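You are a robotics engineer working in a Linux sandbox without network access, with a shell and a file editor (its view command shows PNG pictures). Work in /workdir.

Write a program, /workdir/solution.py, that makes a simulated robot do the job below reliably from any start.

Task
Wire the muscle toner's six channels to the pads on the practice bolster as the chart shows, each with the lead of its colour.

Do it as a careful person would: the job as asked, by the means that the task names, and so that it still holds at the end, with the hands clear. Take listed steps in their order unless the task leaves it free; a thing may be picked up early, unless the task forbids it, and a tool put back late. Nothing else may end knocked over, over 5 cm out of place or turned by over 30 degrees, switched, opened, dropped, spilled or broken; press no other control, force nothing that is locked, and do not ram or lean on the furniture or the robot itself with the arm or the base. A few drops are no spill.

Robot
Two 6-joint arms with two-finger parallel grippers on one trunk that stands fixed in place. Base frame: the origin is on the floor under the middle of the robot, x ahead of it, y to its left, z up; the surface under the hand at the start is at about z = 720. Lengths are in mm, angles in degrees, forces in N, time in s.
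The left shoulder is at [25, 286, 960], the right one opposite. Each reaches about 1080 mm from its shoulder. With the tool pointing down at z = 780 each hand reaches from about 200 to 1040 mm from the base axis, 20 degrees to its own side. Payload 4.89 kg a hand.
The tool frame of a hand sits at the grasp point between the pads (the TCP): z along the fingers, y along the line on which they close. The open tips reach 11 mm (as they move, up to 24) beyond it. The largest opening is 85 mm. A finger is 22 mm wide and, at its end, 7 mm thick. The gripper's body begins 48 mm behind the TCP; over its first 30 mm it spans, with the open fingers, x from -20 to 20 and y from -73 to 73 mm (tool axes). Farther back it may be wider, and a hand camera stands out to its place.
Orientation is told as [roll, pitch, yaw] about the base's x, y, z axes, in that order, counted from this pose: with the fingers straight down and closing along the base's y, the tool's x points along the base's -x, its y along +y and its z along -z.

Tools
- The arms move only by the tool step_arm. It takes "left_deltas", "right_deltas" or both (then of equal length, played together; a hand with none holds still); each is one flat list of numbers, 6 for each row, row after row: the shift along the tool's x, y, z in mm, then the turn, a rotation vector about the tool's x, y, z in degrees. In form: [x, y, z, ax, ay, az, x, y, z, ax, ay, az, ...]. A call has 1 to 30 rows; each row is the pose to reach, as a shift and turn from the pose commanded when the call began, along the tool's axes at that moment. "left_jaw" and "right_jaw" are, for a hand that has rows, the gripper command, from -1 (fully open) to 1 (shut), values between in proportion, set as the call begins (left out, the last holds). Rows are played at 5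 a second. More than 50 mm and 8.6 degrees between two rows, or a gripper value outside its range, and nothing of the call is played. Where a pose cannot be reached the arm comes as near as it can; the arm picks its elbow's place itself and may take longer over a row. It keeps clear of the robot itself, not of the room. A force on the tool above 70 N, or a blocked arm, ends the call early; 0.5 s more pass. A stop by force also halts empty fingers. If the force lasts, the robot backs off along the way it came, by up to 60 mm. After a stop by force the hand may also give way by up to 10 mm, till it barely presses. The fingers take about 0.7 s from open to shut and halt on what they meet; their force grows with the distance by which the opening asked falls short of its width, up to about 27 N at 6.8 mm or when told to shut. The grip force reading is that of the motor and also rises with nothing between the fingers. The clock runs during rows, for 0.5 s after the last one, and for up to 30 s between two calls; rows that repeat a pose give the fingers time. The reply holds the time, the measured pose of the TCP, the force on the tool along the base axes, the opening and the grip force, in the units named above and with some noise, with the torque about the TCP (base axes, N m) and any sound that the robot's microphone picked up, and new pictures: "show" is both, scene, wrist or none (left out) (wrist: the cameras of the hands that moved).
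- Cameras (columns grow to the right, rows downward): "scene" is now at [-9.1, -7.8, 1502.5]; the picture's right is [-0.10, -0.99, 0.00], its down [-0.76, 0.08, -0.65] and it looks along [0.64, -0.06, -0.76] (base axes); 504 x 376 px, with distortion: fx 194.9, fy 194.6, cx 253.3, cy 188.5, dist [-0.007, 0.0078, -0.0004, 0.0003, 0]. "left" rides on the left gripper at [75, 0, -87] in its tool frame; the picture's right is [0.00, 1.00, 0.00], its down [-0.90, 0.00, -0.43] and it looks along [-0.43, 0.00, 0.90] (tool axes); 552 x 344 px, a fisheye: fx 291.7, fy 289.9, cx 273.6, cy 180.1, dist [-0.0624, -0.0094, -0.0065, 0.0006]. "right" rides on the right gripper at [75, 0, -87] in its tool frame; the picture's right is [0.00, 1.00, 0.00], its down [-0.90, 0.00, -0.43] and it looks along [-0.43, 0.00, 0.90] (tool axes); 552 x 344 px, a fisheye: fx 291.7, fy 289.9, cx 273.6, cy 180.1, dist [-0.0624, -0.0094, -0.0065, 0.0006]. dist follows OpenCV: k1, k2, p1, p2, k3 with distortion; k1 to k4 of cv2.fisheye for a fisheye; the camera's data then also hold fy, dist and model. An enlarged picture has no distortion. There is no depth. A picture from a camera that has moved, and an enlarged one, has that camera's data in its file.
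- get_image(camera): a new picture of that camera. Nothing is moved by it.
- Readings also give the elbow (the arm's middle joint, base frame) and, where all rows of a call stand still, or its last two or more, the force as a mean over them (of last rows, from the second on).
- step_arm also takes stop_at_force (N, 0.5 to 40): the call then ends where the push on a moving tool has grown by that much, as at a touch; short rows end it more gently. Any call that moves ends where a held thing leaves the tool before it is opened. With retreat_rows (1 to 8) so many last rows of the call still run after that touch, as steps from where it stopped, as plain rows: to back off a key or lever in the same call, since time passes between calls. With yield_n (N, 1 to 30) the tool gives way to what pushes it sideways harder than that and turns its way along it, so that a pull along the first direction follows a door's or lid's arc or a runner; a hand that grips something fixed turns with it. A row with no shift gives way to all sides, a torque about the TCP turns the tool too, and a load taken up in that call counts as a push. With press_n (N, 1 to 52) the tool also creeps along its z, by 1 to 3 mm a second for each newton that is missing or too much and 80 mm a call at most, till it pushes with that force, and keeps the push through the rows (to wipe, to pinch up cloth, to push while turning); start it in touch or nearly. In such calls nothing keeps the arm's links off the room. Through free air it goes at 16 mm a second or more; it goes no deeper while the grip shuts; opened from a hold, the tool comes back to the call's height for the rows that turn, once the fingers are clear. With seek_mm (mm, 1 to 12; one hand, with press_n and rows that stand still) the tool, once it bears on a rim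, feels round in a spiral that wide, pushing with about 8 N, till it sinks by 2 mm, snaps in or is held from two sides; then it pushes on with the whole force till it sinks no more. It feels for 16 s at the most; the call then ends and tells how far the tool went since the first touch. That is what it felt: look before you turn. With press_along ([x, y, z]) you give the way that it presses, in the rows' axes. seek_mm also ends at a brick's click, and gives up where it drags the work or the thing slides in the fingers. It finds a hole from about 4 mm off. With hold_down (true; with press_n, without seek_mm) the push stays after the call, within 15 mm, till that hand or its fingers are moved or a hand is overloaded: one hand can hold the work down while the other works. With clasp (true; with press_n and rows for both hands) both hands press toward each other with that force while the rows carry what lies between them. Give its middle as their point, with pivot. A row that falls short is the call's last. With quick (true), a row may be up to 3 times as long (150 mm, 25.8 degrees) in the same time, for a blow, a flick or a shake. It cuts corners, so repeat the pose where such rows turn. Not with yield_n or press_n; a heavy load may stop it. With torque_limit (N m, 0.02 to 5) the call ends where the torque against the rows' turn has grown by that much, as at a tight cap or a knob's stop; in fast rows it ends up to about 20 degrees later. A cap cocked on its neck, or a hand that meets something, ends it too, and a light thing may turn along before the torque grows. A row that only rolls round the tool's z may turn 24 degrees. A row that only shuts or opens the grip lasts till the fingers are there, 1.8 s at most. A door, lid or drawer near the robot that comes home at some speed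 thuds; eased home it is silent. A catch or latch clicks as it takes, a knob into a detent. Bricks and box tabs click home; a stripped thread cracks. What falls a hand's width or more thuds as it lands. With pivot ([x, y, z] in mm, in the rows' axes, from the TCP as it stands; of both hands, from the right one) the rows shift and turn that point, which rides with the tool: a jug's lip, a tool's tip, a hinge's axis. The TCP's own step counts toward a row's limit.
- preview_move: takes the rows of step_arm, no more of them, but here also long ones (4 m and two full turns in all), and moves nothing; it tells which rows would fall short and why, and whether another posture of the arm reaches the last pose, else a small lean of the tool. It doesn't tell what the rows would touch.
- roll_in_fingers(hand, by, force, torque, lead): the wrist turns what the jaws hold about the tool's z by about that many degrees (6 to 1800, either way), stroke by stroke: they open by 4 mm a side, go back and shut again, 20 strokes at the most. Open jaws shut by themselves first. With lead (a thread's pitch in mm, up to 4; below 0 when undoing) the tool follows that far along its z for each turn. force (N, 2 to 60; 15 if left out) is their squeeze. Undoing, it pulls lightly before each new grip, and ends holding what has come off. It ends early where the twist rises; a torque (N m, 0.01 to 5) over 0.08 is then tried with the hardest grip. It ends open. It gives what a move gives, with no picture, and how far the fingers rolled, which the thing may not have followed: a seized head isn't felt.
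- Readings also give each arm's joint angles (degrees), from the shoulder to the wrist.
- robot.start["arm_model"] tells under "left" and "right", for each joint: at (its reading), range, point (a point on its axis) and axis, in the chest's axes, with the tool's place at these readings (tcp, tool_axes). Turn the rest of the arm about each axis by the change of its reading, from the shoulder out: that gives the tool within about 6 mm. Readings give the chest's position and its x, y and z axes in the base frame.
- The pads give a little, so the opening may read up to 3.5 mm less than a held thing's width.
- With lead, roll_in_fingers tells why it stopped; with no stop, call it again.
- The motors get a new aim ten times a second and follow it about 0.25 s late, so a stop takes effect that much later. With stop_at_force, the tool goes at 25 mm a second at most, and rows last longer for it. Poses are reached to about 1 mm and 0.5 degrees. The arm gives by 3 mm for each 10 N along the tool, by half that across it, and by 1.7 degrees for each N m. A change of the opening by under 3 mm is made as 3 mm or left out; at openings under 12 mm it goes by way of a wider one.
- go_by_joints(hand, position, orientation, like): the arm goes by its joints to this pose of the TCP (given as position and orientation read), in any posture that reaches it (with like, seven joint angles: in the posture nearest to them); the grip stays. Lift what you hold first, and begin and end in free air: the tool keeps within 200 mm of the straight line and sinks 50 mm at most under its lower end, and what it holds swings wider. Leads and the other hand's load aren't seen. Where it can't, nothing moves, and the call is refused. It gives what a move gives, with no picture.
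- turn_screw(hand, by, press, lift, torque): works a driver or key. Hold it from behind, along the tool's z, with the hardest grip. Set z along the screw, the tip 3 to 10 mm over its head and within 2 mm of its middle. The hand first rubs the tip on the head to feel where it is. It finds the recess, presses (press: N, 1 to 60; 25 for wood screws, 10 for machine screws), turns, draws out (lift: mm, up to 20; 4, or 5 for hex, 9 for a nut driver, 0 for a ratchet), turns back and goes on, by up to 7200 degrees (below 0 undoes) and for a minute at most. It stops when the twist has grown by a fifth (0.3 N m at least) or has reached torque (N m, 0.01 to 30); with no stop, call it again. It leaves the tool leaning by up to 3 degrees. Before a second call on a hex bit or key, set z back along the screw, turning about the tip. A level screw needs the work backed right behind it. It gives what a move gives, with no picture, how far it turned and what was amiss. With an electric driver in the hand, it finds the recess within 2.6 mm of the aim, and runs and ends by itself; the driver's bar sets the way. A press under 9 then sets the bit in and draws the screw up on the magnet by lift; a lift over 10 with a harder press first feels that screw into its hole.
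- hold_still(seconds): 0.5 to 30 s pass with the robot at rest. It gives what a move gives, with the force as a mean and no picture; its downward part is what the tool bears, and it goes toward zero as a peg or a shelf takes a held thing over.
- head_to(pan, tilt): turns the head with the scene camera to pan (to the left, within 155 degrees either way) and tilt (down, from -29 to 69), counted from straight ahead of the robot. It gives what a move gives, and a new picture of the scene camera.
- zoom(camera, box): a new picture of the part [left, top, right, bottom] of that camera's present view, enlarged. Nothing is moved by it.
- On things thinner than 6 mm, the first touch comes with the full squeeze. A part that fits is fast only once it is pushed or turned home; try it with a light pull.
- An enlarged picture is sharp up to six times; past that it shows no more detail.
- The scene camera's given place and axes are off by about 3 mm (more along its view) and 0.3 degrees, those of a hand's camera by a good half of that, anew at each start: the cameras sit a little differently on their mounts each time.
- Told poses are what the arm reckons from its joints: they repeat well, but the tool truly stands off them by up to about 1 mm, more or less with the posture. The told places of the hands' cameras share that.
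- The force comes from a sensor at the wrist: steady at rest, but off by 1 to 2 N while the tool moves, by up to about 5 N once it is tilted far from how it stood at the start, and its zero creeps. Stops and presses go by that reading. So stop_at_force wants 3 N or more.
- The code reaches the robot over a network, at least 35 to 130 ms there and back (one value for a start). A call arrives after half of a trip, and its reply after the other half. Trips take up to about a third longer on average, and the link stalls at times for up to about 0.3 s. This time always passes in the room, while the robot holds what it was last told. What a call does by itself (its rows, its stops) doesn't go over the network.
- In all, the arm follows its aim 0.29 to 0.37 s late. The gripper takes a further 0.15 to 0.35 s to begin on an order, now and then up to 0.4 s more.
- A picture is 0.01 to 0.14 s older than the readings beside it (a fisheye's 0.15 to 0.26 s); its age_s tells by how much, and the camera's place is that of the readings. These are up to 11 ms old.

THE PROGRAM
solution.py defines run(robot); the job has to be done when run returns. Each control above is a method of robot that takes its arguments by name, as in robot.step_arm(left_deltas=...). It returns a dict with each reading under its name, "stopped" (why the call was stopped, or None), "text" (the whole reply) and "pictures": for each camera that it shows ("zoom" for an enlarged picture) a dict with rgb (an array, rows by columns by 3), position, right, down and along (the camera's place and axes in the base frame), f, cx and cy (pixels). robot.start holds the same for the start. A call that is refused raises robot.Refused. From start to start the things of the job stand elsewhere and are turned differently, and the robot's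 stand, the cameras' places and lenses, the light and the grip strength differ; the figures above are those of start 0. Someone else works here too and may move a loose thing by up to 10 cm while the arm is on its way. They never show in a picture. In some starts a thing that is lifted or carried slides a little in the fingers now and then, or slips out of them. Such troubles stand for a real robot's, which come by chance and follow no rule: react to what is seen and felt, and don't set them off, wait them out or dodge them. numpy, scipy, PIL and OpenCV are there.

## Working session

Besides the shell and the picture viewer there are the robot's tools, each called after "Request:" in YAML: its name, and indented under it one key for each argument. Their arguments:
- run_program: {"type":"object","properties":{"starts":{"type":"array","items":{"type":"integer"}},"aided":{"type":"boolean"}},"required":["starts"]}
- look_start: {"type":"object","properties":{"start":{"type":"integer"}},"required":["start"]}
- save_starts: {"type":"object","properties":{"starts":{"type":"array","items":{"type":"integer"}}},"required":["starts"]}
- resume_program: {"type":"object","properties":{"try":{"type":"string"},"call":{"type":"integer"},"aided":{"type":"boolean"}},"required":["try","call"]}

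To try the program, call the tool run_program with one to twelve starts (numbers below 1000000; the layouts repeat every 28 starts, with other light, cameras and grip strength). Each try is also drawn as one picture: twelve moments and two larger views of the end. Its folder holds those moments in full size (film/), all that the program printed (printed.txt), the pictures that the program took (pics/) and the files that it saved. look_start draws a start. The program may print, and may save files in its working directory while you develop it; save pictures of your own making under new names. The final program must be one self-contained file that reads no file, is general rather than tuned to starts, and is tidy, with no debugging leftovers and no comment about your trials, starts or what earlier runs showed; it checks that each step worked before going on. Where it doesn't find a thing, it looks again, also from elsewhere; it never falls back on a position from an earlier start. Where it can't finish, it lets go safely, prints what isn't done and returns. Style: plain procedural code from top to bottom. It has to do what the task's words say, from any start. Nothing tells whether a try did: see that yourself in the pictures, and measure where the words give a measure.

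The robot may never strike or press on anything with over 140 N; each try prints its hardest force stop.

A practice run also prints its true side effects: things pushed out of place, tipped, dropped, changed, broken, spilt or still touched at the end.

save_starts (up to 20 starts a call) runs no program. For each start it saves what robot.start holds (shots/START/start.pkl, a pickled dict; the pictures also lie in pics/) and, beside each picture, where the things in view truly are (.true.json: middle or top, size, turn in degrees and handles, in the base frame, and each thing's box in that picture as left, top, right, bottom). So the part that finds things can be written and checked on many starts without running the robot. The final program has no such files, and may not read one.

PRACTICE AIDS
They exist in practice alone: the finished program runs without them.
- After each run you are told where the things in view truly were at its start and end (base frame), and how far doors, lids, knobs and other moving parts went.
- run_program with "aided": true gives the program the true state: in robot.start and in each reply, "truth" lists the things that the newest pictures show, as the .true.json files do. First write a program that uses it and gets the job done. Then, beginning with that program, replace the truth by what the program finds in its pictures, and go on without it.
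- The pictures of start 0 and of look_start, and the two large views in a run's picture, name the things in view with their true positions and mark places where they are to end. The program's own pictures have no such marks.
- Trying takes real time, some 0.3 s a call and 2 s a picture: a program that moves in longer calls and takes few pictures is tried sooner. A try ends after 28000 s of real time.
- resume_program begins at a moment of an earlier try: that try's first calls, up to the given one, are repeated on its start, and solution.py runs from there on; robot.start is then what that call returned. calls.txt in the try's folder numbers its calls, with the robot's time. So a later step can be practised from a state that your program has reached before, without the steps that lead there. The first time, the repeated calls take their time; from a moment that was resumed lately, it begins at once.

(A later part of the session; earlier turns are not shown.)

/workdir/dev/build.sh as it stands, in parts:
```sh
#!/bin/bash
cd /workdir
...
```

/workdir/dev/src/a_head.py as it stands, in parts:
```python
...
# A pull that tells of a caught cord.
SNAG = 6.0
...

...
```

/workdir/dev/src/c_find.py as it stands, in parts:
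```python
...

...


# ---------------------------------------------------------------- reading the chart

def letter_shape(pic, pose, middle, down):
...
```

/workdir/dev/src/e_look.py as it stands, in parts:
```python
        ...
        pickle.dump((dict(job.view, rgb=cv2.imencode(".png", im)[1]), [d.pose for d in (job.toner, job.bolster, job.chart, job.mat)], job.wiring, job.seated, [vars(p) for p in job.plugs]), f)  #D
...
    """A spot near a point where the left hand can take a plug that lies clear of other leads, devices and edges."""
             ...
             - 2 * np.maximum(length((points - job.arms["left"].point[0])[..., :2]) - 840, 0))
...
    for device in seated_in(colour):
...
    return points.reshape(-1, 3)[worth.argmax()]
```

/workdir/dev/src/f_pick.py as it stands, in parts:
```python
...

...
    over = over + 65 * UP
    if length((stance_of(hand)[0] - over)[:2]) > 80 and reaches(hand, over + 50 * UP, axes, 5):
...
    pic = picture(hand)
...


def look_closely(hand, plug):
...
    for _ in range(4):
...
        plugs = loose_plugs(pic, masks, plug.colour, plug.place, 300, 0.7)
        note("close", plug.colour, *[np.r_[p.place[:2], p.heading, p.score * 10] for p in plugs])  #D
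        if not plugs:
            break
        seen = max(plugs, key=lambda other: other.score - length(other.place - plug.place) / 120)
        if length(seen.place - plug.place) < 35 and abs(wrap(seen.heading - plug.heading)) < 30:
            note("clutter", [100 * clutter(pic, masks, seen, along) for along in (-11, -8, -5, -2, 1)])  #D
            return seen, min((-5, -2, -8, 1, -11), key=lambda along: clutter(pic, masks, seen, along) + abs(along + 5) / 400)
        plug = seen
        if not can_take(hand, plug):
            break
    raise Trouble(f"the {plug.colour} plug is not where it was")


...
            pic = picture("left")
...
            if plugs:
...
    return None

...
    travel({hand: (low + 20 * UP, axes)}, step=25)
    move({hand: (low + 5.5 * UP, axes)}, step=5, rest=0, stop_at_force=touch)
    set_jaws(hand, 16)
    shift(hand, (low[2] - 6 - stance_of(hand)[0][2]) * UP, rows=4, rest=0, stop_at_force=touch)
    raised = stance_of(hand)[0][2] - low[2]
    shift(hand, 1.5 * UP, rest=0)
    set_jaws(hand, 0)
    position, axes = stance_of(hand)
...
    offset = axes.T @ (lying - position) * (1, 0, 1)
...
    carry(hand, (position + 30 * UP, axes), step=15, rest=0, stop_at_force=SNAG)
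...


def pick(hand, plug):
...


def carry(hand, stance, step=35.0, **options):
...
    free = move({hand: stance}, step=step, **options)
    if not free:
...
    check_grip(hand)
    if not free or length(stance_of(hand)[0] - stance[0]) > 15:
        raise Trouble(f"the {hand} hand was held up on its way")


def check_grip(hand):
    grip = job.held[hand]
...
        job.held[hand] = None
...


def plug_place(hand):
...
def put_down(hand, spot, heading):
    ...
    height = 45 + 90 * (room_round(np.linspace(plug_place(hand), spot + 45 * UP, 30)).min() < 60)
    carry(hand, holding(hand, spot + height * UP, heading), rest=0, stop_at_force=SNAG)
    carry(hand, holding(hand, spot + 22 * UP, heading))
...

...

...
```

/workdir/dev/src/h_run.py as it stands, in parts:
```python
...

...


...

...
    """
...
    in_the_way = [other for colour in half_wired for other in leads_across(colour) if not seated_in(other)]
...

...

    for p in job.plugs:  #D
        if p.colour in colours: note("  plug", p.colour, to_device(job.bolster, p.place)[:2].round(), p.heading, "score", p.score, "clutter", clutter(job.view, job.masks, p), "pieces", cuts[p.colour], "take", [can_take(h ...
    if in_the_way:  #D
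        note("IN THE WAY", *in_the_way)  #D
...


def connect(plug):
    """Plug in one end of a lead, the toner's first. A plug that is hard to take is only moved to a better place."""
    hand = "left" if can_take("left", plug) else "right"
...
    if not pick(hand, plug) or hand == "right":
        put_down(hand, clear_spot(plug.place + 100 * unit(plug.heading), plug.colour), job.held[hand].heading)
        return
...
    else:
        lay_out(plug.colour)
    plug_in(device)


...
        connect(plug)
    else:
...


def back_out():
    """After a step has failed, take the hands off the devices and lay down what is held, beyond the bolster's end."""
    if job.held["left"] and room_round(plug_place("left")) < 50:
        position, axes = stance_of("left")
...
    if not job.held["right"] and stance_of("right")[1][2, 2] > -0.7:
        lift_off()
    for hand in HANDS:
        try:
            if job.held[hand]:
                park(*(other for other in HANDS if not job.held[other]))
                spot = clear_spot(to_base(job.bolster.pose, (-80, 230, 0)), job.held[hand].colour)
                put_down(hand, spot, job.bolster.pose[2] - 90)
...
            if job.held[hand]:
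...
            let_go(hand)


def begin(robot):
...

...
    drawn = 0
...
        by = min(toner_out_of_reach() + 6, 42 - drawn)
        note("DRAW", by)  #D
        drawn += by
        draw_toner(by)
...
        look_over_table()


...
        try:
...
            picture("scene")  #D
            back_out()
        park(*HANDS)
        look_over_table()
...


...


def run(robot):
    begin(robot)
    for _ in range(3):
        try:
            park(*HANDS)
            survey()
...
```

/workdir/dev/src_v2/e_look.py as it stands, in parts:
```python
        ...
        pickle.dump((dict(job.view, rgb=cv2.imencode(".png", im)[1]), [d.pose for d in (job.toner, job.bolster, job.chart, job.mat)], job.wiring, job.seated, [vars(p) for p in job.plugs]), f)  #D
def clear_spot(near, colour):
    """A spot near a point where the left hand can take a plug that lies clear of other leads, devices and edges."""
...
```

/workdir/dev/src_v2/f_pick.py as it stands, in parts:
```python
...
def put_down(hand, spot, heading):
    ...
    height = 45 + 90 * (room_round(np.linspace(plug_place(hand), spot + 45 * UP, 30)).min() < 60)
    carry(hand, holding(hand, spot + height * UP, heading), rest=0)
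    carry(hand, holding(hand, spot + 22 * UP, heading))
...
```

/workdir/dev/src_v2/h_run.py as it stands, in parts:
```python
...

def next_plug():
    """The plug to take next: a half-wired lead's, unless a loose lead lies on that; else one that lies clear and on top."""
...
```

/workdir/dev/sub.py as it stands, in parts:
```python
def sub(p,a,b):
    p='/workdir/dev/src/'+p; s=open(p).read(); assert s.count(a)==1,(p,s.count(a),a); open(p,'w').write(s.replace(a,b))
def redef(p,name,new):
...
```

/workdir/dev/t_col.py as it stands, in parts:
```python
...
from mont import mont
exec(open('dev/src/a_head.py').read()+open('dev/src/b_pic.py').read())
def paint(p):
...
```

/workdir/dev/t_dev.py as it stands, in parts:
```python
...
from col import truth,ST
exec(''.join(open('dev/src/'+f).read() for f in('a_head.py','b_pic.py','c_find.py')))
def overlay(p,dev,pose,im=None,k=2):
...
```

```bash
cd /workdir; cat > /tmp/ed.py <<'E'
import sys; sys.path.insert(0,'/workdir/dev')
from sub import *
c='c_find.py'
sub(c,'''# ---------------------------------------------------------------- reading the chart
''','''def find_cord(pic, masks, colour, middle, size):
    """Straight stretches of a lead's cord within a square of the table that have room for a finger on either side."""
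    points = grid(np.r_[middle[:2], TABLE + RADIUS], (1, 0, 0), (0, 1, 0), size, size, 1.5)
    own, every = (sample(pic, mask, points) for mask in (masks[colour], sum(masks.values())))
    window, headings, scores = grid(np.zeros(3), (1, 0, 0), (0, 1, 0), 48, 48, 1.5), np.arange(0.0, 180.0, 10.0), []
    for heading in headings:
        near, aside = abs(window @ unit(heading)) < 16, abs(window @ unit(heading + 90))
        line, prints = np.float32(near & (aside < 1.6)), np.float32(near & (aside > 6) & (aside < 14))
        scores.append(cv2.filter2D(own, -1, line / line.sum()) - 4 * cv2.filter2D(every, -1, prints / prints.sum()))
    best = np.max(scores, 0)
    return [SimpleNamespace(colour=colour, place=points[row, column], heading=headings[np.argmax(scores, 0)[row, column]])
            for row, column in np.argwhere((best == cv2.dilate(best, np.ones((15, 15)))) & (best > 0.5))]


# ---------------------------------------------------------------- reading the chart
''')
sub(c,'''    best = np.max(scores, 0)
    return [SimpleNamespace(colour=colour, place=points[row, column], heading=headings[np.argmax(scores, 0)[row, column]])''','''    best, fitting = np.max(scores, 0), headings[np.argmax(scores, 0)]
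    return [SimpleNamespace(colour=colour, place=points[row, column], heading=fitting[row, column])''')
e='e_look.py'
sub(e,'def clear_spot(near, colour):','def clear_spot(near, colour, tether=LEAD_LENGTH - 130):')
sub(e,'''    for device in seated_in(colour):
        worth -= 3 * np.maximum(length(points - seat(device, colour)) - (LEAD_LENGTH - 130), 0)''','''    worth -= 300 * (to_device(job.bolster, points)[..., :2] * (1, -1) > (-30, -220)).all(-1)
    for device in seated_in(colour):
        worth -= 3 * np.maximum(length(points - seat(device, colour)) - tether, 0)''')
f='f_pick.py'
redef(f,'look_closely','''
def look_from_above(hand, thing):
    """Bring the hand over a plug or a stretch of cord; returns its camera's picture and the leads' masks in that."""
    over, axes = grasp_stance(thing, 15)
    over = over + 65 * UP
    if length((stance_of(hand)[0] - over)[:2]) > 80 and reaches(hand, over + 50 * UP, axes, 5):
        travel({hand: (over + 50 * UP, axes)}, rest=0, jaws={hand: 21})
    travel({hand: (over, axes)}, rest=2, jaws={hand: 21})
    pic = picture(hand)
    return pic, lead_masks(pic)


def look_closely(hand, plug):
    """Find a plug again with the hand's camera; also tells where along it to grip."""
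    for _ in range(4):
        pic, masks = look_from_above(hand, plug)
        plugs = loose_plugs(pic, masks, plug.colour, plug.place, 300, 0.7)
        note("close", plug.colour, *[np.r_[p.place[:2], p.heading, p.score * 10] for p in plugs])  #D
        if not plugs:
            break
        seen = max(plugs, key=lambda other: other.score - length(other.place - plug.place) / 120)
        if length(seen.place - plug.place) < 35 and abs(wrap(seen.heading - plug.heading)) < 30:
            note("clutter", [100 * clutter(pic, masks, seen, along) for along in (-11, -8, -5, -2, 1)])  #D
            return seen, min((-5, -2, -8, 1, -11), key=lambda along: clutter(pic, masks, seen, along) + abs(along + 5) / 400)
        plug = seen
        if not can_take(hand, plug):
            break
    raise Trouble(f"the {plug.colour} plug is not where it was")


def search(colour):
    """Look for a plug that the head's camera has missed, with the left hand's camera from several places."""
    for spot in ((110, -120), (110, 180), (330, 150), (250, 430)):
        position, axes = to_base(job.mat.pose, (*spot, 240)), tool_axes(job.mat.pose[2])
        if reaches("left", position, axes) and hand_room(position, axes) > 30:
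            travel({"left": (position, axes)}, rest=2)
            pic = picture("left")
            plugs = loose_plugs(pic, lead_masks(pic), colour, position, 500, 1.0)
            note("SEARCH", colour, *[np.r_[p.place[:2], p.heading, p.score * 10] for p in plugs])  #D
            if plugs:
                return plugs[0]
    return None
''')
redef(f,'pick','''
def pinch(hand, thing, along, thickness):
    """Take a plug or a cord as deep between the fingers as the table allows; returns how far they stayed above that."""
    low, axes = grasp_stance(thing, along)
    touch = min(3.5 + 2 * job.failures[thing.colour], 9)
    travel({hand: (low + 20 * UP, axes)}, step=25)
    move({hand: (low + 5.5 * UP, axes)}, step=5, rest=0, stop_at_force=touch)
    set_jaws(hand, 16)
    shift(hand, (low[2] - 6 - stance_of(hand)[0][2]) * UP, rows=4, rest=0, stop_at_force=touch)
    raised = stance_of(hand)[0][2] - low[2]
    shift(hand, 1.5 * UP, rest=0)
    set_jaws(hand, 0)
    position, axes = stance_of(hand)
    lying = thing.place + (raised if abs(raised) < 2 else 0) * UP
    offset = axes.T @ (lying - position) * (1, 0, 1)
    note("PICK", hand, thing.colour, "along", along, "raised", raised, "width", opening(hand), "offset", offset)  #D
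    if opening(hand) < thickness:
        raise Trouble(f"the {thing.colour} lead did not come between the fingers")
    job.held[hand] = SimpleNamespace(colour=thing.colour, heading=thing.heading, offset=offset, thickness=thickness)
    carry(hand, (position + 30 * UP, axes), step=15, rest=0, stop_at_force=SNAG)
    return raised


def pick(hand, plug):
    """Take a plug by its barrel; False if the grip is shallow or has caught a cord as well."""
    return pinch(hand, *look_closely(hand, plug), 10) < 2.5 and opening(hand) < 12.8
''')
redef(f,'carry','''
def carry(hand, stance, step=35.0, **options):
    """Move a hand that holds a lead, and make sure that it still holds it; if it is stopped, go back a little."""
    start = stance_of(hand)[0]
    free = move({hand: stance}, step=step, **options)
    if not free:
        back = start - stance_of(hand)[0]
        shift(hand, back * 20 / max(length(back), 20), rows=2, rest=3)
    check_grip(hand)
    if not free or length(stance_of(hand)[0] - stance[0]) > 15:
        raise Trouble(f"the {hand} hand was held up on its way")
''')
redef(f,'check_grip','''
def check_grip(hand):
    grip = job.held[hand]
    if opening(hand) < 0.8 * grip.thickness:
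        job.held[hand] = None
        raise Trouble(f"the {grip.colour} lead has slipped out of the fingers")
''')
sub(f,'''holding(hand, spot + height * UP, heading), rest=0)''','''holding(hand, spot + height * UP, heading), rest=0, stop_at_force=SNAG)''')
s=open('/workdir/dev/src/f_pick.py').read().rstrip('\n')+'''


def draw_out(colour, plug):
    """Pinch a lead's cord near an end whose plug cannot be taken or seen, and lift that end over to a clear spot."""
    anchors = [seat(device, colour) for device in seated_in(colour)]
    holds = [hold for hold in find_cord(job.view, job.masks, colour, to_base(job.mat.pose, (300, 60, 0)), 1300)
             if can_take("left", hold) and room_round(hold.place) > 45 and room_to_edge(hold.place) > 10]
    if not holds:
        raise Trouble(f"the {colour} lead is not seen where it can be taken")
    holds.sort(key=lambda hold: abs(length(hold.place - plug.place) - 80) if plug
               else -sum(length(hold.place - anchor) for anchor in anchors))
    aim = holds[job.failures[colour] // 2 % min(len(holds), 3)]
    holds = [hold for hold in find_cord(*look_from_above("left", aim), colour, aim.place, 150)
             if abs(np.cos(np.radians(hold.heading - aim.heading))) > 0.75 and can_take("left", hold)]
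    if not holds:
        raise Trouble(f"the {colour} cord is not where it was")
    hold = min(holds, key=lambda hold: length(hold.place - aim.place))
    hold.heading = aim.heading + wrap(2 * (hold.heading - aim.heading)) / 2
    pinch("left", hold, 0, 0.8)
    end = min(length(hold.place - plug.place) + 20, 200) if plug else 200
    tether = max([LEAD_LENGTH - 150 - 1.5 * end] + [length(hold.place - anchor) for anchor in anchors])
    spot = clear_spot(to_base(job.bolster.pose, (-80, 230, 0)), colour, tether)
    back = unit(heading_of(seat(job.toner, colour) - spot))
    note("DRAWOUT", colour, "end", end, "tether", tether, "hold", to_device(job.bolster, hold.place), "spot", to_device(job.bolster, spot))  #D
    for place in (hold.place + 40 * back, spot + 30 * back):
        carry("left", holding("left", place + (end + 50) * UP, hold.heading), rest=0, stop_at_force=SNAG - 2)
    put_down("left", spot + 0.7 * end * back, hold.heading)


'''
open('/workdir/dev/src/f_pick.py','w').write(s)
h='h_run.py'
redef(h,'next_plug','''
def can_reach(plug):
    return plug is not None and any(can_take(hand, plug) for hand in HANDS)


def next_lead():
    """The colour to work on next and its best plug, if one is seen; None if nothing is left to try.

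    A half-wired lead comes first, unless a loose lead lies on it; else one that lies clear and on top.
    """
    colours = [colour for colour in LEADS if len(seated_in(colour)) < 2 and job.failures[colour] < ATTEMPTS]
    half_wired = [colour for colour in colours if seated_in(colour)]
    in_the_way = [other for colour in half_wired for other in leads_across(colour) if not seated_in(other)]
    cuts = {colour: min(len(pieces(colour)), 5) for colour in colours}

    def cost(choice):
        colour, plug = choice
        trouble = 15 if not can_reach(plug) else (30 * clutter(job.view, job.masks, plug) + 3 * (not can_take("left", plug))
                                                  + to_device(job.mat, plug.place)[0] / 100 - 4 * plug.score)
        return trouble + cuts[colour] + 8 * job.failures[colour] - 45 * (colour in half_wired) - 60 * (colour in in_the_way)

    for p in job.plugs:  #D
        if p.colour in colours: note("  plug", p.colour, to_device(job.bolster, p.place)[:2].round(), p.heading, "score", p.score, "clutter", clutter(job.view, job.masks, p), "pieces", cuts[p.colour], "take", [can_take(h, p) for h in HANDS], "cost", cost((p.colour, p)))  #D
    if in_the_way:  #D
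        note("IN THE WAY", *in_the_way)  #D
    choices = [(colour, plug) for colour in colours for plug in [p for p in job.plugs if p.colour == colour] or [None]]
    return min(choices, key=cost, default=None)
''')
redef(h,'connect','''
def connect(plug):
    """Plug in one end of a lead, the toner's first. A plug that is hard to take is only moved to a better place."""
    hand = "left" if can_take("left", plug) else "right"
    if not pick(hand, plug) or hand == "right":
        put_down(hand, clear_spot(plug.place + 100 * unit(plug.heading), plug.colour), job.held[hand].heading)
    elif (plug.colour, "toner") in job.seated:
        lifted = plug_place("left") + 100 * UP + 20 * unit(job.toner.pose[2] + 90)
        carry("left", holding("left", lifted, plug.heading), rest=0, stop_at_force=SNAG)
        carry("left", before(job.bolster, 70, 90), rest=0, stop_at_force=SNAG)
        plug_in(job.bolster)
    elif (plug.colour, "bolster") in job.seated:
        lifted = plug_place("left") + 100 * UP
        carry("left", holding("left", lifted, plug.heading), rest=0, stop_at_force=SNAG)
        carry("left", before(job.toner, 70, 90), rest=0, stop_at_force=SNAG)
        plug_in(job.toner)
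    else:
        lay_out(plug.colour)
        plug_in(job.toner)
''')
redef(h,'connect','''
def connect(plug):
    """Plug in one end of a lead, the toner's first. A plug that is hard to take is only moved to a better place."""
    hand = "left" if can_take("left", plug) else "right"
    device = job.bolster if (plug.colour, "toner") in job.seated else job.toner
    if not pick(hand, plug) or hand == "right":
        put_down(hand, clear_spot(plug.place + 100 * unit(plug.heading), plug.colour), job.held[hand].heading)
        return
    if seated_in(plug.colour):
        lifted = plug_place("left") + 100 * UP + 20 * unit(heading_of(seat(*seated_in(plug.colour), plug.colour) - plug.place))
        carry("left", holding("left", lifted, plug.heading), rest=0, stop_at_force=SNAG)
        carry("left", before(device, 70, 90), rest=0, stop_at_force=SNAG)
    else:
        lay_out(plug.colour)
    plug_in(device)


def work_on(colour, plug):
    """Bring a lead one step further: by its plug or, where that is hidden, hemmed in or keeps failing, by its cord."""
    plug = plug or search(colour)
    if can_reach(plug) and job.failures[colour] % 4 < 3:
        connect(plug)
    else:
        draw_out(colour, plug)
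''')
redef(h,'back_out','''
def back_out():
    """After a step has failed, take the hands off the devices and lay down what is held, beyond the bolster's end."""
    if job.held["left"] and room_round(plug_place("left")) < 50:
        position, axes = stance_of("left")
        move({"left": (position + 30 * unit(heading_of(axes[:, 0])), axes)}, step=10, rest=0)
        shift("left", 70 * UP, rows=3, rest=0, stop_at_force=SNAG)
    if not job.held["right"] and stance_of("right")[1][2, 2] > -0.7:
        lift_off()
    for hand in HANDS:
        try:
            if job.held[hand]:
                park(*(other for other in HANDS if not job.held[other]))
                spot = clear_spot(to_base(job.bolster.pose, (-80, 230, 0)), job.held[hand].colour)
                put_down(hand, spot, job.bolster.pose[2] - 90)
        except (Trouble, job.robot.Refused):
            if job.held[hand]:
                drop = plug_place(hand)[2] - TABLE - 10
                shift(hand, -drop * UP, rows=int(abs(drop) / 25) + 1, rest=0, stop_at_force=4)
        if job.held[hand] or opening(hand) < 13:
            let_go(hand)
''')
redef(h,'run','''
def bring_toner_within_reach():
    """Draw the toner toward the right hand, by a little only, if that hand could not hold it where it stands."""
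    drawn = 0
    while drawn < 40 and toner_out_of_reach():
        by = min(toner_out_of_reach() + 6, 42 - drawn)
        note("DRAW", by)  #D
        drawn += by
        draw_toner(by)
        park("left")
        look_over_table()


def wire_up():
    """Work lead by lead. A round that seats no plug counts against its lead, until that has had its attempts."""
    while choice := next_lead():
        if len(job.seated) >= 2 * NLEADS: break  #D
        colour, seated = choice[0], len(job.seated)
        try:
            work_on(*choice)
        except (Trouble, job.robot.Refused) as trouble:
            note("TROUBLE", colour, str(trouble))  #D
            print(f"Trying again: {trouble}.")
            picture("scene")  #D
            back_out()
        park(*HANDS)
        look_over_table()
        job.failures[colour] += len(job.seated) <= seated


def report():
    missing = [f"the {colour} lead is not in the {name}" for colour in LEADS for name in ("toner", "bolster")
               if (colour, name) not in job.seated]
    print(f"Not done: {'; '.join(missing)}." if missing else "All six channels are wired as the chart shows.")


def run(robot):
    begin(robot)
    for _ in range(3):
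        try:
            park(*HANDS)
            survey()
            look_over_table()
            if not job.seated:
                bring_toner_within_reach()
            wire_up()
            break
        except (Trouble, robot.Refused) as trouble:
            note("TROUBLE top", str(trouble))  #D
            print(f"Stopped: {trouble}.")
            for hand in HANDS:
                let_go(hand)
    report()
''')
sub('a_head.py','SNAG = 6.0','SNAG = 6.0\nATTEMPTS = 9')
E
python /tmp/ed.py && dev/build.sh; tail -c 300 solution.py
```

```text
1322 solution.py
              bring_toner_within_reach()
            wire_up()
            break
        except (Trouble, robot.Refused) as trouble:
            note("TROUBLE top", str(trouble))  #D
            print(f"Stopped: {trouble}.")
            for hand in HANDS:
                let_go(hand)
    report()
```

```bash
cd /workdir; cat > /tmp/ed.py <<'E'
import sys; sys.path.insert(0,'/workdir/dev')
from sub import *
h='h_run.py'
sub(h,'''        position, axes = stance_of("left")
        move({"left": (position + 30 * unit(heading_of(axes[:, 0])), axes)}, step=10, rest=0)
''','''        shift("left", 30 * unit(heading_of(stance_of("left")[1][:, 0])), rows=3, rest=0)
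''')
sub(h,'if job.held[hand] or opening(hand) < 13:','if job.held[hand] or opening(hand) < 9 or stance_of(hand)[0][2] < TABLE + 130:')
sub(h,'''            for hand in HANDS:
                let_go(hand)
    report()''','''            back_out()
    report()''')
E
python /tmp/ed.py && dev/build.sh; cat >> solution.py <<'E'
NLEADS = 2
_work_on = work_on
DONE = []
def work_on(colour, plug):
    if seated_in(colour) and colour not in DONE:
        DONE.append(colour)
        if len(DONE) == 2:
            search(colour)
        draw_out(colour, plug if len(DONE) == 1 else None)
    else:
        _work_on(colour, plug)
E
```

```text
1320 solution.py
```

Request:
run_program:
  starts: [11,2]

```text
start 11: the program ran to its end; ended at 672 s after 334 calls; force stops 2, the hardest at 70 N; side effects: none; picture: runs/034_start11/film.png
truly, at the start (base frame, mm): red toner lead middle [815.0, -329.0, 724.0]; red toner plug middle [657.0, -204.0, 726.0], turned 51.0 degrees; red toner plug middle [696.0, -253.0, 726.0], turned 48.0 degrees; blue toner lead middle [665.0, -290.0, 724.0]; blue toner plug middle [515.0, -164.0, 726.0], turned 57.0 degrees; blue toner plug middle [542.0, -210.0, 726.0], turned 54.0 degrees; yellow toner lead middle [860.0, -268.0, 722.0]; yellow toner plug middle [712.0, -130.0, 726.0], turned 50.0 degrees; yellow toner plug middle [744.0, -185.0, 726.0], turned 49.0 degrees; green toner lead middle [665.0, -323.0, 722.0]; green toner plug middle [491.0, -224.0, 726.0], turned 56.0 degrees; green toner plug middle [534.0, -268.0, 726.0], turned 63.0 degrees; purple toner lead middle [764.0, -229.0, 723.0]; purple toner plug middle [622.0, -84.0, 726.0], turned 47.0 degrees; purple toner plug middle [655.0, -144.0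, 726.0], turned 47.0 degrees; orange toner lead middle [708.0, -219.0, 723.0]
truly, at the end (base frame, mm): red toner lead middle [813.0, -330.0, 722.0]; red toner plug middle [657.0, -204.0, 726.0], turned 50.0 degrees; red toner plug middle [696.0, -253.0, 726.0], turned 48.0 degrees; blue toner lead middle [792.0, 381.0, 744.0]; blue toner plug middle [1013.0, 395.0, 756.0], turned -135.0 degrees; blue toner plug middle [778.0, 234.0, 776.0], turned 49.0 degrees; yellow toner lead middle [860.0, -268.0, 722.0]; yellow toner plug middle [712.0, -130.0, 726.0], turned 50.0 degrees; yellow toner plug middle [744.0, -185.0, 726.0], turned 49.0 degrees; green toner lead middle [789.0, 251.0, 755.0]; green toner plug middle [953.0, 333.0, 756.0], turned -136.0 degrees; green toner plug middle [614.0, 101.0, 726.0], turned 145.0 degrees; purple toner lead middle [691.0, 202.0, 739.0]; purple toner plug middle [922.0, 304.0, 756.0], turned -135.0 degrees; purple toner plug middle [484.0, -22.0, 726.0], turned 141.0 degrees; orange toner lead middle [575.0, -236.0, 724.0]
Trying again: the left hand was held up on its way.
Trying again: the left hand was held up on its way.
Trying again: the left hand was held up on its way.
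Not done: the red lead is not in the toner; the red lead is not in the bolster; the yellow lead is not in the toner; the yellow lead is not in the bolster; the green lead is not in the bolster; the purple lead is not in the bolster; the orange lead is not in the toner; the orange lead is not in the bolster.

start 2: the program ran to its end; ended at 527 s after 277 calls; force stops 0; side effects: none; picture: runs/034_start2/film.png
truly, at the start (base frame, mm): red toner lead middle [737.0, -153.0, 723.0]; red toner plug middle [596.0, -12.0, 726.0], turned 45.0 degrees; red toner plug middle [624.0, -66.0, 726.0], turned 46.0 degrees; blue toner lead middle [713.0, -257.0, 725.0]; blue toner plug middle [568.0, -135.0, 726.0], turned -137.0 degrees; blue toner plug middle [586.0, -176.0, 726.0], turned -124.0 degrees; yellow toner lead middle [825.0, -161.0, 722.0]; yellow toner plug middle [676.0, -25.0, 726.0], turned 51.0 degrees; yellow toner plug middle [708.0, -80.0, 726.0], turned 51.0 degrees; green toner lead middle [617.0, -257.0, 722.0]; green toner plug middle [485.0, -105.0, 726.0], turned 51.0 degrees; green toner plug middle [518.0, -159.0, 726.0], turned 51.0 degrees; purple toner lead middle [791.0, -195.0, 723.0]; purple toner plug middle [653.0, -54.0, 726.0], turned 53.0 degrees; purple toner plug middle [676.0, -105.0, 726.0], turned 46.0 degrees; orange toner lead middle [725.0, -253.0, 723.0]
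truly, at the end (base frame, mm): red toner lead middle [737.0, -153.0, 723.0]; red toner plug middle [596.0, -12.0, 726.0], turned 45.0 degrees; red toner plug middle [624.0, -66.0, 726.0], turned 46.0 degrees; blue toner lead middle [713.0, -257.0, 725.0]; blue toner plug middle [568.0, -135.0, 726.0], turned -138.0 degrees; blue toner plug middle [586.0, -176.0, 726.0], turned -124.0 degrees; yellow toner lead middle [758.0, 358.0, 741.0]; yellow toner plug middle [689.0, 134.0, 776.0], turned -136.0 degrees; green toner lead middle [803.0, 363.0, 733.0]; green toner plug middle [938.0, 416.0, 756.0], turned -137.0 degrees; green toner plug middle [788.0, 230.0, 776.0], turned -135.0 degrees; purple toner lead middle [790.0, -195.0, 723.0]; purple toner plug middle [653.0, -54.0, 726.0], turned 53.0 degrees; purple toner plug middle [676.0, -105.0, 726.0], turned 46.0 degrees; orange toner lead middle [725.0, -253.0, 723.0]; orange toner plug middle [599.0, -91.0, 726.0], turned 41.0 degrees
Not done: the red lead is not in the toner; the red lead is not in the bolster; the blue lead is not in the toner; the blue lead is not in the bolster; the purple lead is not in the toner; the purple lead is not in the bolster; the orange lead is not in the toner; the orange lead is not in the bolster.
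```

```bash
cd /workdir; sed -i "s/| grip /| grip \\\\| front /" dev/lg.sh; cat > dev/lg.sh <<'E'
#!/bin/bash
# key lines of a try's log
for r in "$@"; do echo "== $r"; grep -v '  move\|  shift\|   push\|  plug \| fit \|locate\|likeness\| mat \|clutter\| close \| touch \| front \| hole \| seats \| lay \| refit ' /workdir/runs/$r/log.txt | sed 's/ the left tool went.*//; s/ offset.*//; s/^[0-9]*#//' | cut -c1-170; done
E
dev/lg.sh 034_start11 034_start2
```

```text
== 034_start11
21 PICK left blue along -5.0 raised 0.2 width 12.6
34 GRIP pin 8.1 tilt 0.0
45 START blue toner depth 9.29 u 0.3 z 0.34 snap 0.0
48 HOME toner -64.5 1.0 w 11.8 4,1,0/9.3 9,3,2/9.3 18,4,2/9.3 19,2,-3/13.1
69 PICK left blue along 0.0 raised 0.2 width 3.0
70 DRAWOUT blue end 135.33 tether 450.7 hold [-83.3, 33.5, 6.0] spot [-40.7, -254.1, 0.0]
94 PICK left blue along -5.0 raised 0.2 width 12.6
102 GRIP pin 8.7 tilt 0.0
113 START blue bolster depth 9.68 u -0.5 z -0.39 snap 0.0
116 HOME bolster -115.0 1.0 w 11.8 2,-1,1/9.7 9,1,2/9.7 12,2,2/11.7 13,-0,3/13.4
137 PICK left green along -5.0 raised 0.2 width 12.6
150 GRIP pin 8.1 tilt 0.0
160 START green toner depth 7.21 u -0.55 z -0.59 snap 0.0
164 HOME toner 21.5 1.0 w 12.6 2,-1,0/7.2 8,2,2/7.2 16,3,2/7.4 15,3,2/9.8 16,0,1/12.0
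179 SEARCH green
181 SEARCH green [499.8, 22.4, -136.0, 8.7]
190 PICK left green along 0.0 raised 0.3 width 8.1
191 DRAWOUT green end 200.0 tether 529.05 hold [-80.1, 204.1, 6.0] spot [-77.1, 204.5, 0.0]
215 PICK left green along 0.0 raised 2.8 width 4.8
216 DRAWOUT green end 200.0 tether 210.0 hold [-50.2, -184.4, 6.0] spot [-33.5, -318.0, 0.0]
218 TROUBLE green the left hand was held up on its way
241 PICK left green along 0.0 raised 0.3 width 3.0
242 DRAWOUT green end 200.0 tether 210.0 hold [-55.3, -208.3, 6.0] spot [-39.8, -254.4, 0.0]
244 TROUBLE green the left hand was held up on its way
267 PICK left green along 0.0 raised 0.1 width 2.2
268 DRAWOUT green end 200.0 tether 210.0 hold [-56.9, -214.8, 6.0] spot [-39.8, -254.4, 0.0]
270 TROUBLE green the left hand was held up on its way
293 PICK left purple along -5.0 raised 0.1 width 11.8
305 GRIP pin 8.3 tilt 0.0
316 START purple toner depth 6.94 u 0.18 z 0.71 snap 0.0
321 HOME toner 64.5 1.0 w 11.8 2,-1,0/6.9 9,3,2/6.9 13,1,2/7.1 20,3,3/7.9 24,2,3/8.5 25,3,2/11.6
== 034_start2
12 DRAW 18.0
23 DRAW 18.0
34 DRAW 6.0
54 PICK left green along -5.0 raised -0.6 width 12.5
67 GRIP pin 8.3 tilt 0.0
74 START green toner depth 8.06 u 0.03 z -0.39 snap 0.0
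78 HOME toner 21.5 1.0 w 12.5 1,0,0/8.1 8,2,2/8.1 14,2,2/8.4 15,2,1/11.0 16,-0,0/12.5
98 PICK left green along 0.0 raised -0.5 width 3.2
99 DRAWOUT green end 82.09 tether 463.61 hold [-131.8, 151.6, 6.0] spot [-108.8, 153.4, 0.0]
123 PICK left green along -5.0 raised -0.6 width 12.2
131 GRIP pin 8.7 tilt 0.0
142 START green bolster depth 10.55 u 0.26 z -0.98 snap 0.0
145 HOME bolster -69.0 1.0 w 12.2 2,-1,-1/10.5 8,1,2/10.5 15,0,2/10.8 14,1,2/13.6
166 PICK left yellow along -5.0 raised -0.4 width 12.2
178 GRIP pin 8.3 tilt 0.0
183 START yellow toner depth 9.17 u 0.23 z 0.04 snap 0.0
188 HOME toner -21.5 1.0 w 12.2 2,-1,0/9.2 9,1,0/9.1 13,1,1/9.6 17,3,1/10.4 17,-0,-0/12.7 16,-0,-1/14.9
201 SEARCH yellow
203 SEARCH yellow
205 SEARCH yellow
207 SEARCH yellow
216 PICK left yellow along 0.0 raised -0.4 width 12.2
217 DRAWOUT yellow end 200.0 tether 537.09 hold [-117.3, 184.2, 6.0] spot [-108.0, 185.4, 0.0]
241 PICK left yellow along -5.0 raised -0.5 width 12.2
249 GRIP pin 8.5 tilt 0.0
259 START yellow bolster depth 7.76 u 0.38 z -0.61 snap 0.0
264 HOME bolster 69.0 1.0 w 12.2 1,-1,-0/7.8 9,-1,2/7.8 14,-0,3/8.3 19,2,2/9.0 26,2,3/9.6 20,-1,-1/13.8
```

```bash
cd /workdir; grep 'fit toner' runs/034_start2/log.txt | head -5 | cut -c1-100; grep -n '70 N' runs/034_start11/log.txt | cut -c1-150; grep 'plug green' runs/034_start11/log.txt | cut -c1-150 | tail -6; ls runs/034_start11/view*; cat > dev/x.py <<'E'
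exec(open('/workdir/dev/lib.py').read())
setup(1); ims=[];lab=[]
for f in sorted(glob.glob('runs/034_start11/view_*.pkl'))[4:7]:
    p=loadview(f); ims.append(cv2.resize(topview(p,None,(180,60),(900,560),1.6),(552,344))); lab.append(f[-7:-4])
for c in (201,203,207):
    ims.append(cv2.imread(picat('034_start2',c))); lab.append(c)
mont(ims,'v/a.png',3,1,lab)
E
python dev/x.py
```

```text
6#12 fit toner [959.6, 412.4, -47.0] by [-0.3, 0.0, 0.1] score 0.39
40#23 fit toner [959.6, 412.4, -47.0] by [0.0, 0.0, 0.0] score 0.39
61#34 fit toner [959.9, 412.8, -47.1] by [0.3, 0.3, -0.1] score 0.39
83#45 fit toner [959.9, 412.8, -47.0] by [0.0, 0.0, 0.1] score 0.39
140#64 refit toner [958.4, 424.0, -46.5] by [-1.5, 11.2, 0.5] score 0.45 0.44
101:171#75   shift left [-0.0, -0.0, -20.0] at [938.5, 384.5, 754.4] F [-3.7, 1.3, 3.3] w 2.2 stopped in row 4 (left hand): the force on the tool pass
257:421#196   shift left [-0.0, -0.0, -20.0] at [635.9, 117.7, 750.1] F [-0.3, 1.1, 0.3] w 8.1 stopped in row 4 (left hand): the force on the tool pas
370#177   plug green [-85.0, 222.0] -136.0 score 0.88 clutter 0.0 pieces 2.0 take [1.0, 1.0] cost -45.92
428#206   plug green [-50.0, 96.0] -124.0 score 0.87 clutter 0.01 pieces 2.0 take [0.0, 0.0] cost -20.0
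487#232   plug green [-52.0, 89.0] -128.0 score 0.88 clutter 0.0 pieces 2.0 take [0.0, 0.0] cost -12.0
532#258   plug green [-52.0, 89.0] -128.0 score 0.85 clutter 0.0 pieces 2.0 take [0.0, 0.0] cost -4.0
577#284   plug green [-53.0, 89.0] -124.0 score 0.86 clutter 0.0 pieces 1.0 take [0.0, 0.0] cost 3.0
672#334   plug green [-52.0, 90.0] -124.0 score 0.85 clutter 0.15 pieces 4.0 take [0.0, 0.0] cost 6.0
runs/034_start11/view_012.pkl
runs/034_start11/view_060.pkl
runs/034_start11/view_085.pkl
runs/034_start11/view_128.pkl
runs/034_start11/view_177.pkl
runs/034_start11/view_206.pkl
runs/034_start11/view_232.pkl
runs/034_start11/view_258.pkl
runs/034_start11/view_284.pkl
runs/034_start11/view_334.pkl
```

View /workdir/v/a.png

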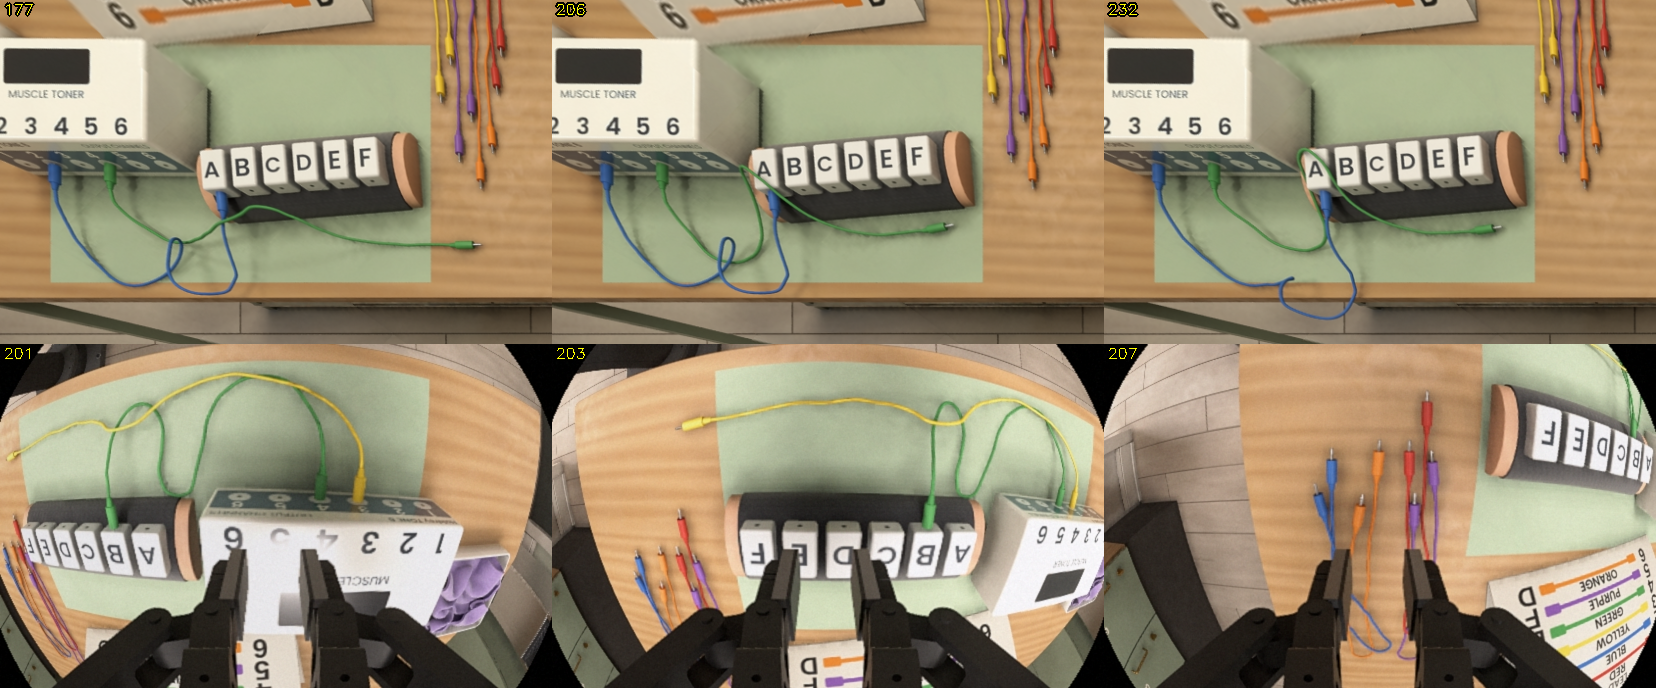

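```bash
cd /workdir; awk -F'[# ]' '$2>=13 && $2<=18' runs/034_start2/log.txt | cut -c1-190; grep 'fit toner' runs/034_start2/log.txt | tail -8 | cut -c1-90; cat > dev/x.py <<'E'
exec(open('/workdir/dev/lib.py').read())
setup(2); loadview(sorted(glob.glob('runs/034_start2/view_*.pkl'))[-3]); job.seated={('yellow','toner')}
ims=[]
p=loadpic(picat('034_start2',203)); M=lead_masks(p); ims.append(maskimg(M)[:,:,::-1].copy())
print([(np.round(g.place),g.heading,round(g.score,2)) for g in find_plugs(p,M['yellow'],p['position'],600,1.0)], p['rgb'][79,140], p['rgb'][100,120])
ims.append(cv2.resize(cv2.imread(sorted(glob.glob('runs/034_start2/film/*'))[0]),(552,400)))
ims.append(cv2.resize(topview(job.view,None,(250,-150),(800,600),1.5),(552,400)))
mont(ims,'v/a.png',3,1)
E
python dev/x.py
```

```text
31#13   move left [1031.0, 535.0, 891.0] off [0.4, -2.8, 0.3] [20.0, -52.0, -57.0] F [1.0, -1.4, 0.0] w 0.0 j7 -56.1 
33#14   move left [1094.0, 495.0, 845.0] off [0.2, -0.6, 0.9] [21.0, -52.0, -58.0] F [0.5, -1.0, 0.0] w 0.0 j7 -52.0 
35#15   move left [1094.0, 495.0, 810.0] off [-0.2, 0.6, 20.4] [21.0, -52.0, -58.0] F [1.8, -0.6, 1.2] w 0.0 j7 -52.0 stopped in row 3 (left hand): the force on the tool changed by as much a
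36#16   shift left [-62.5, 39.0, 81.6] at [1031.3, 534.7, 912.3] F [0.7, -1.0, 0.3] w 0.0 
40#17   move left [430.0, 440.0, 980.0] off [0.6, -2.5, 0.4] [0.0, -0.0, -45.0] F [0.8, -0.8, -0.1] w 0.0 j7 -68.8 
140#64 refit toner [958.4, 424.0, -46.5] by [-1.5, 11.2, 0.5] score 0.45 0.44
168#89 fit toner [960.0, 412.1, -47.0] by [1.6, -11.9, -0.5] score 0.39
214#114 fit toner [960.3, 412.4, -47.0] by [0.3, 0.3, 0.0] score 0.39
295#157 fit toner [960.3, 412.4, -47.0] by [0.0, 0.0, 0.0] score 0.39
347#175 refit toner [958.6, 423.7, -46.4] by [-1.8, 11.2, 0.6] score 0.45 0.45
379#199 fit toner [962.0, 411.2, -47.3] by [3.4, -12.5, -0.8] score 0.38
448#232 fit toner [962.0, 411.2, -47.4] by [0.0, 0.0, -0.1] score 0.38
526#277 fit toner [962.0, 411.2, -47.4] by [0.0, 0.0, 0.0] score 0.38
[] [244 236 131] [227 181 132]
```

View /workdir/v/a.png

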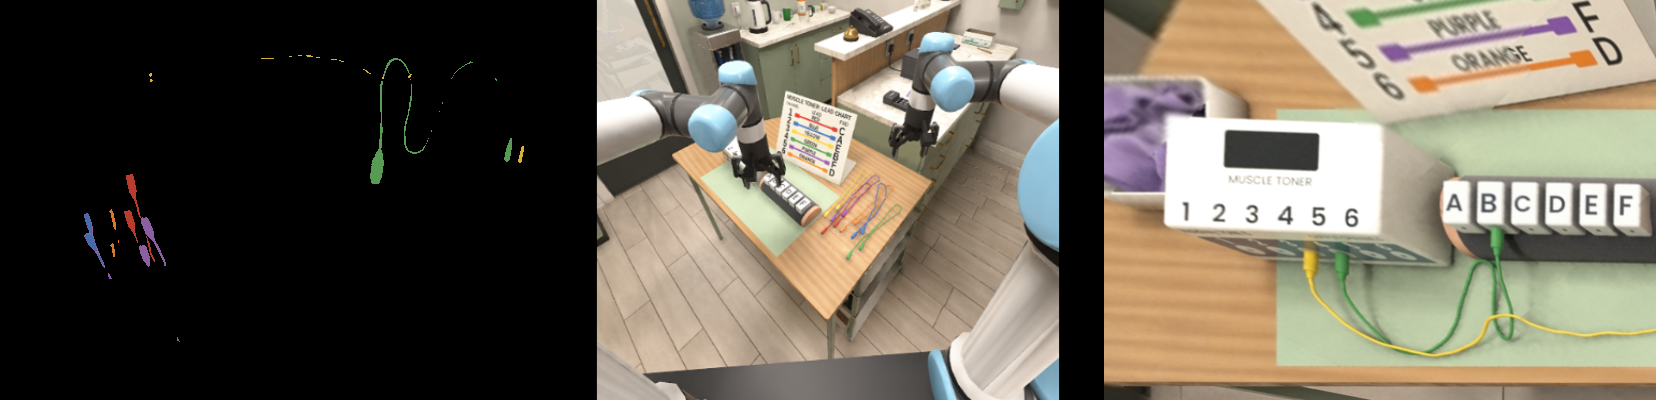

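```bash
cd /workdir; ls shots | tr '\n' ' '; cat > dev/x.py <<'E'
exec(open('/workdir/dev/lib.py').read())
D=pickle.load(open('/workdir/dev/devs.pkl','rb')); print(sorted(D))
def press(point,turn,lean):
    toward = heading_of(point - job.arms["right"].point[0]) + turn
    axes = tool_axes(toward + 180, lean * unit(toward - 90))
    return point - axes @ (-11, 0, FINGERTIP), axes
for s in sorted(D):
    try: setup(s)
    except Exception as e: continue
    out=[]
    for inward,lean,turn,bend in ((65,60,8,15),(65,75,8,15),(40,75,8,15),(40,75,0,12),(40,80,0,12)):
        ok=[u for u in range(220,-60,-4) if reaches('right',*press(to_base(job.toner.pose,(inward,u,93)),turn,lean),bend)]
        out.append(min(ok) if ok else None)
    b=to_device(job.toner,to_base(job.bolster.pose,(0,-157,0)))
    print(s,np.round(job.toner.pose),'least u:',out,'bolster end at',b[:2].round())
E
python dev/x.py
```

```text
0 1 10 11 12 13 14 15 16 17 18 19 2 3 4 5 6 7 8 9 [1, 2, 3, 4, 5, 6, 7, 8, 9, 12, 16, 17]
1 [931. 314. -41.] least u: [64, 72, 64, 60, 68] bolster end at [-18. 161.]
2 [962. 412. -47.] least u: [144, 148, 148, 144, 152] bolster end at [ 35. 169.]
3 [946. 239. -46.] least u: [28, 32, 28, 24, 32] bolster end at [  3. 172.]
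4 [979. 349. -45.] least u: [120, 128, 124, 120, 128] bolster end at [  6. 167.]
5 [946. 372. -51.] least u: [100, 108, 108, 100, 108] bolster end at [  8. 175.]
6 [971. 354. -49.] least u: [112, 116, 116, 112, 120] bolster end at [-38. 179.]
7 [980. 409. -47.] least u: [152, 160, 160, 156, 164] bolster end at [  7. 168.]
8 [944. 304. -44.] least u: [64, 72, 68, 64, 72] bolster end at [-16. 167.]
9 [973. 339. -46.] least u: [108, 112, 112, 104, 116] bolster end at [-24. 174.]
12 [969. 350. -46.] least u: [112, 120, 116, 112, 120] bolster end at [ 14. 174.]
16 [967. 421. -44.] least u: [156, 164, 160, 156, 164] bolster end at [-64. 164.]
17 [958. 273. -46.] least u: [56, 64, 60, 56, 64] bolster end at [-44. 166.]
```

```bash
cd /workdir; cat > dev/x.py <<'E'
exec(open('/workdir/dev/lib.py').read())
def press(point,turn,lean):
    toward = heading_of(point - job.arms["right"].point[0]) + turn
    axes = tool_axes(toward + 180, lean * unit(toward - 90))
    return point - axes @ (-11, 0, FINGERTIP), axes
setup(7)
for bend in (15,8):
  for lean in (40,50,60,70):
    out=[]
    for turn in (-40,-25,-12,0,8,20,35):
        ok=[u for u in range(230,100,-3) if reaches('right',*press(to_base(job.toner.pose,(40,u,93)),turn,lean),bend)]
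        out.append(min(ok) if ok else None)
    print(bend,lean,out)
print('left hook reach')
for s in (2,7,16):
    setup(s); heading=job.toner.pose[2]
    for z in (76,50):
      out=[]
      for inward,lean,turn in ((50,55,15),(30,55,15),(20,45,15),(20,55,0),(20,55,-10),(20,65,-10)):
        ax=tool_axes(heading, lean*unit(heading-90+turn))
        ok=[u for u in range(-140,-260,-5) if reaches('left',to_base(job.toner.pose,(inward,u,z+20))-FINGERTIP*ax[:,2],ax,15)]
        out.append(min(ok) if ok else None)
      print(s,z,out)
E
python dev/x.py; grep -h 'refit toner' runs/029_start*/log.txt runs/023_start7/log.txt | awk '{print $8,$9,$10}' | awk 'NR%6==1' | tr '\n' ' '; awk -F'[# ]' '$2>=13 && $2<=22' runs/023_start7/log.txt | cut -c1-150
```

```text
15 40 [218, 197, 185, 182, 182, 188, 206]
15 50 [206, 182, 167, 161, 161, 170, 188]
15 60 [203, 173, 158, 152, 152, 161, 182]
15 70 [215, 179, 158, 152, 152, 164, 188]
8 40 [215, 194, 182, 176, 176, 185, 200]
8 50 [200, 176, 161, 155, 155, 164, 182]
8 60 [200, 170, 152, 146, 146, 155, 176]
8 70 [209, 173, 155, 146, 149, 161, 185]
left hook reach
2 76 [-165, -180, -170, -150, None, None]
2 50 [-165, -175, -170, -145, None, None]
7 76 [-145, -160, -150, None, None, None]
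7 50 [-140, -155, -150, None, None, None]
16 76 [-170, -180, -175, -155, None, None]
16 50 [-165, -180, -175, -150, None, None]
[2.2, -3.8, 0.0] [-0.2, 0.8, 0.6] [-1.8, -8.5, -0.1] [-2.2, 4.0, 0.3] [-13.0, 0.0, 0.2] [-5.5, 5.5, 0.2] [3.0, 0.5, 0.2] [-12.5, 3.2, 0.2] 29#13   move left [1030.0, 553.0, 891.0] off [-0.4, -0.3, -0.3] [20.0, -52.0, -57.0] F [-3.1, 1.2, 1.4] w 0.0 j7 -57.3 
31#14   move left [1093.0, 514.0, 845.0] off [0.4, 0.2, 0.4] [20.0, -52.0, -57.0] F [-3.3, 1.5, 1.1] w 0.0 j7 -52.9 
33#15   move left [1093.0, 514.0, 810.0] off [0.4, 0.4, 0.1] [20.0, -52.0, -57.0] F [-3.1, 1.6, 1.8] w 0.0 j7 -53.2 
34#16   shift left [-25.6, -23.9, 0.0] at [1088.7, 511.9, 810.7] F [-4.3, 1.8, 2.8] w 0.0 stopped in row 3 (left hand): the force on the tool changed 
37#17   shift left [-27.1, -25.2, 0.0] at [1068.9, 499.7, 814.8] F [-3.1, 0.9, 1.4] w 0.0 stopped in row 9 (left hand): the force on the tool changed 
38#18   shift left [11.0, 10.2, 0.0] at [1079.4, 510.2, 815.2] F [-3.1, 1.4, 1.3] w 0.0 
39#19   shift left [-62.5, 39.1, 81.6] at [1017.2, 549.3, 897.1] F [-3.0, 1.3, 1.1] w 0.0 
43#20   move left [430.0, 440.0, 980.0] off [-0.3, 0.8, 0.6] [0.0, -0.0, -45.0] F [0.4, 0.0, -0.4] w 0.0 j7 -69.7 
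```

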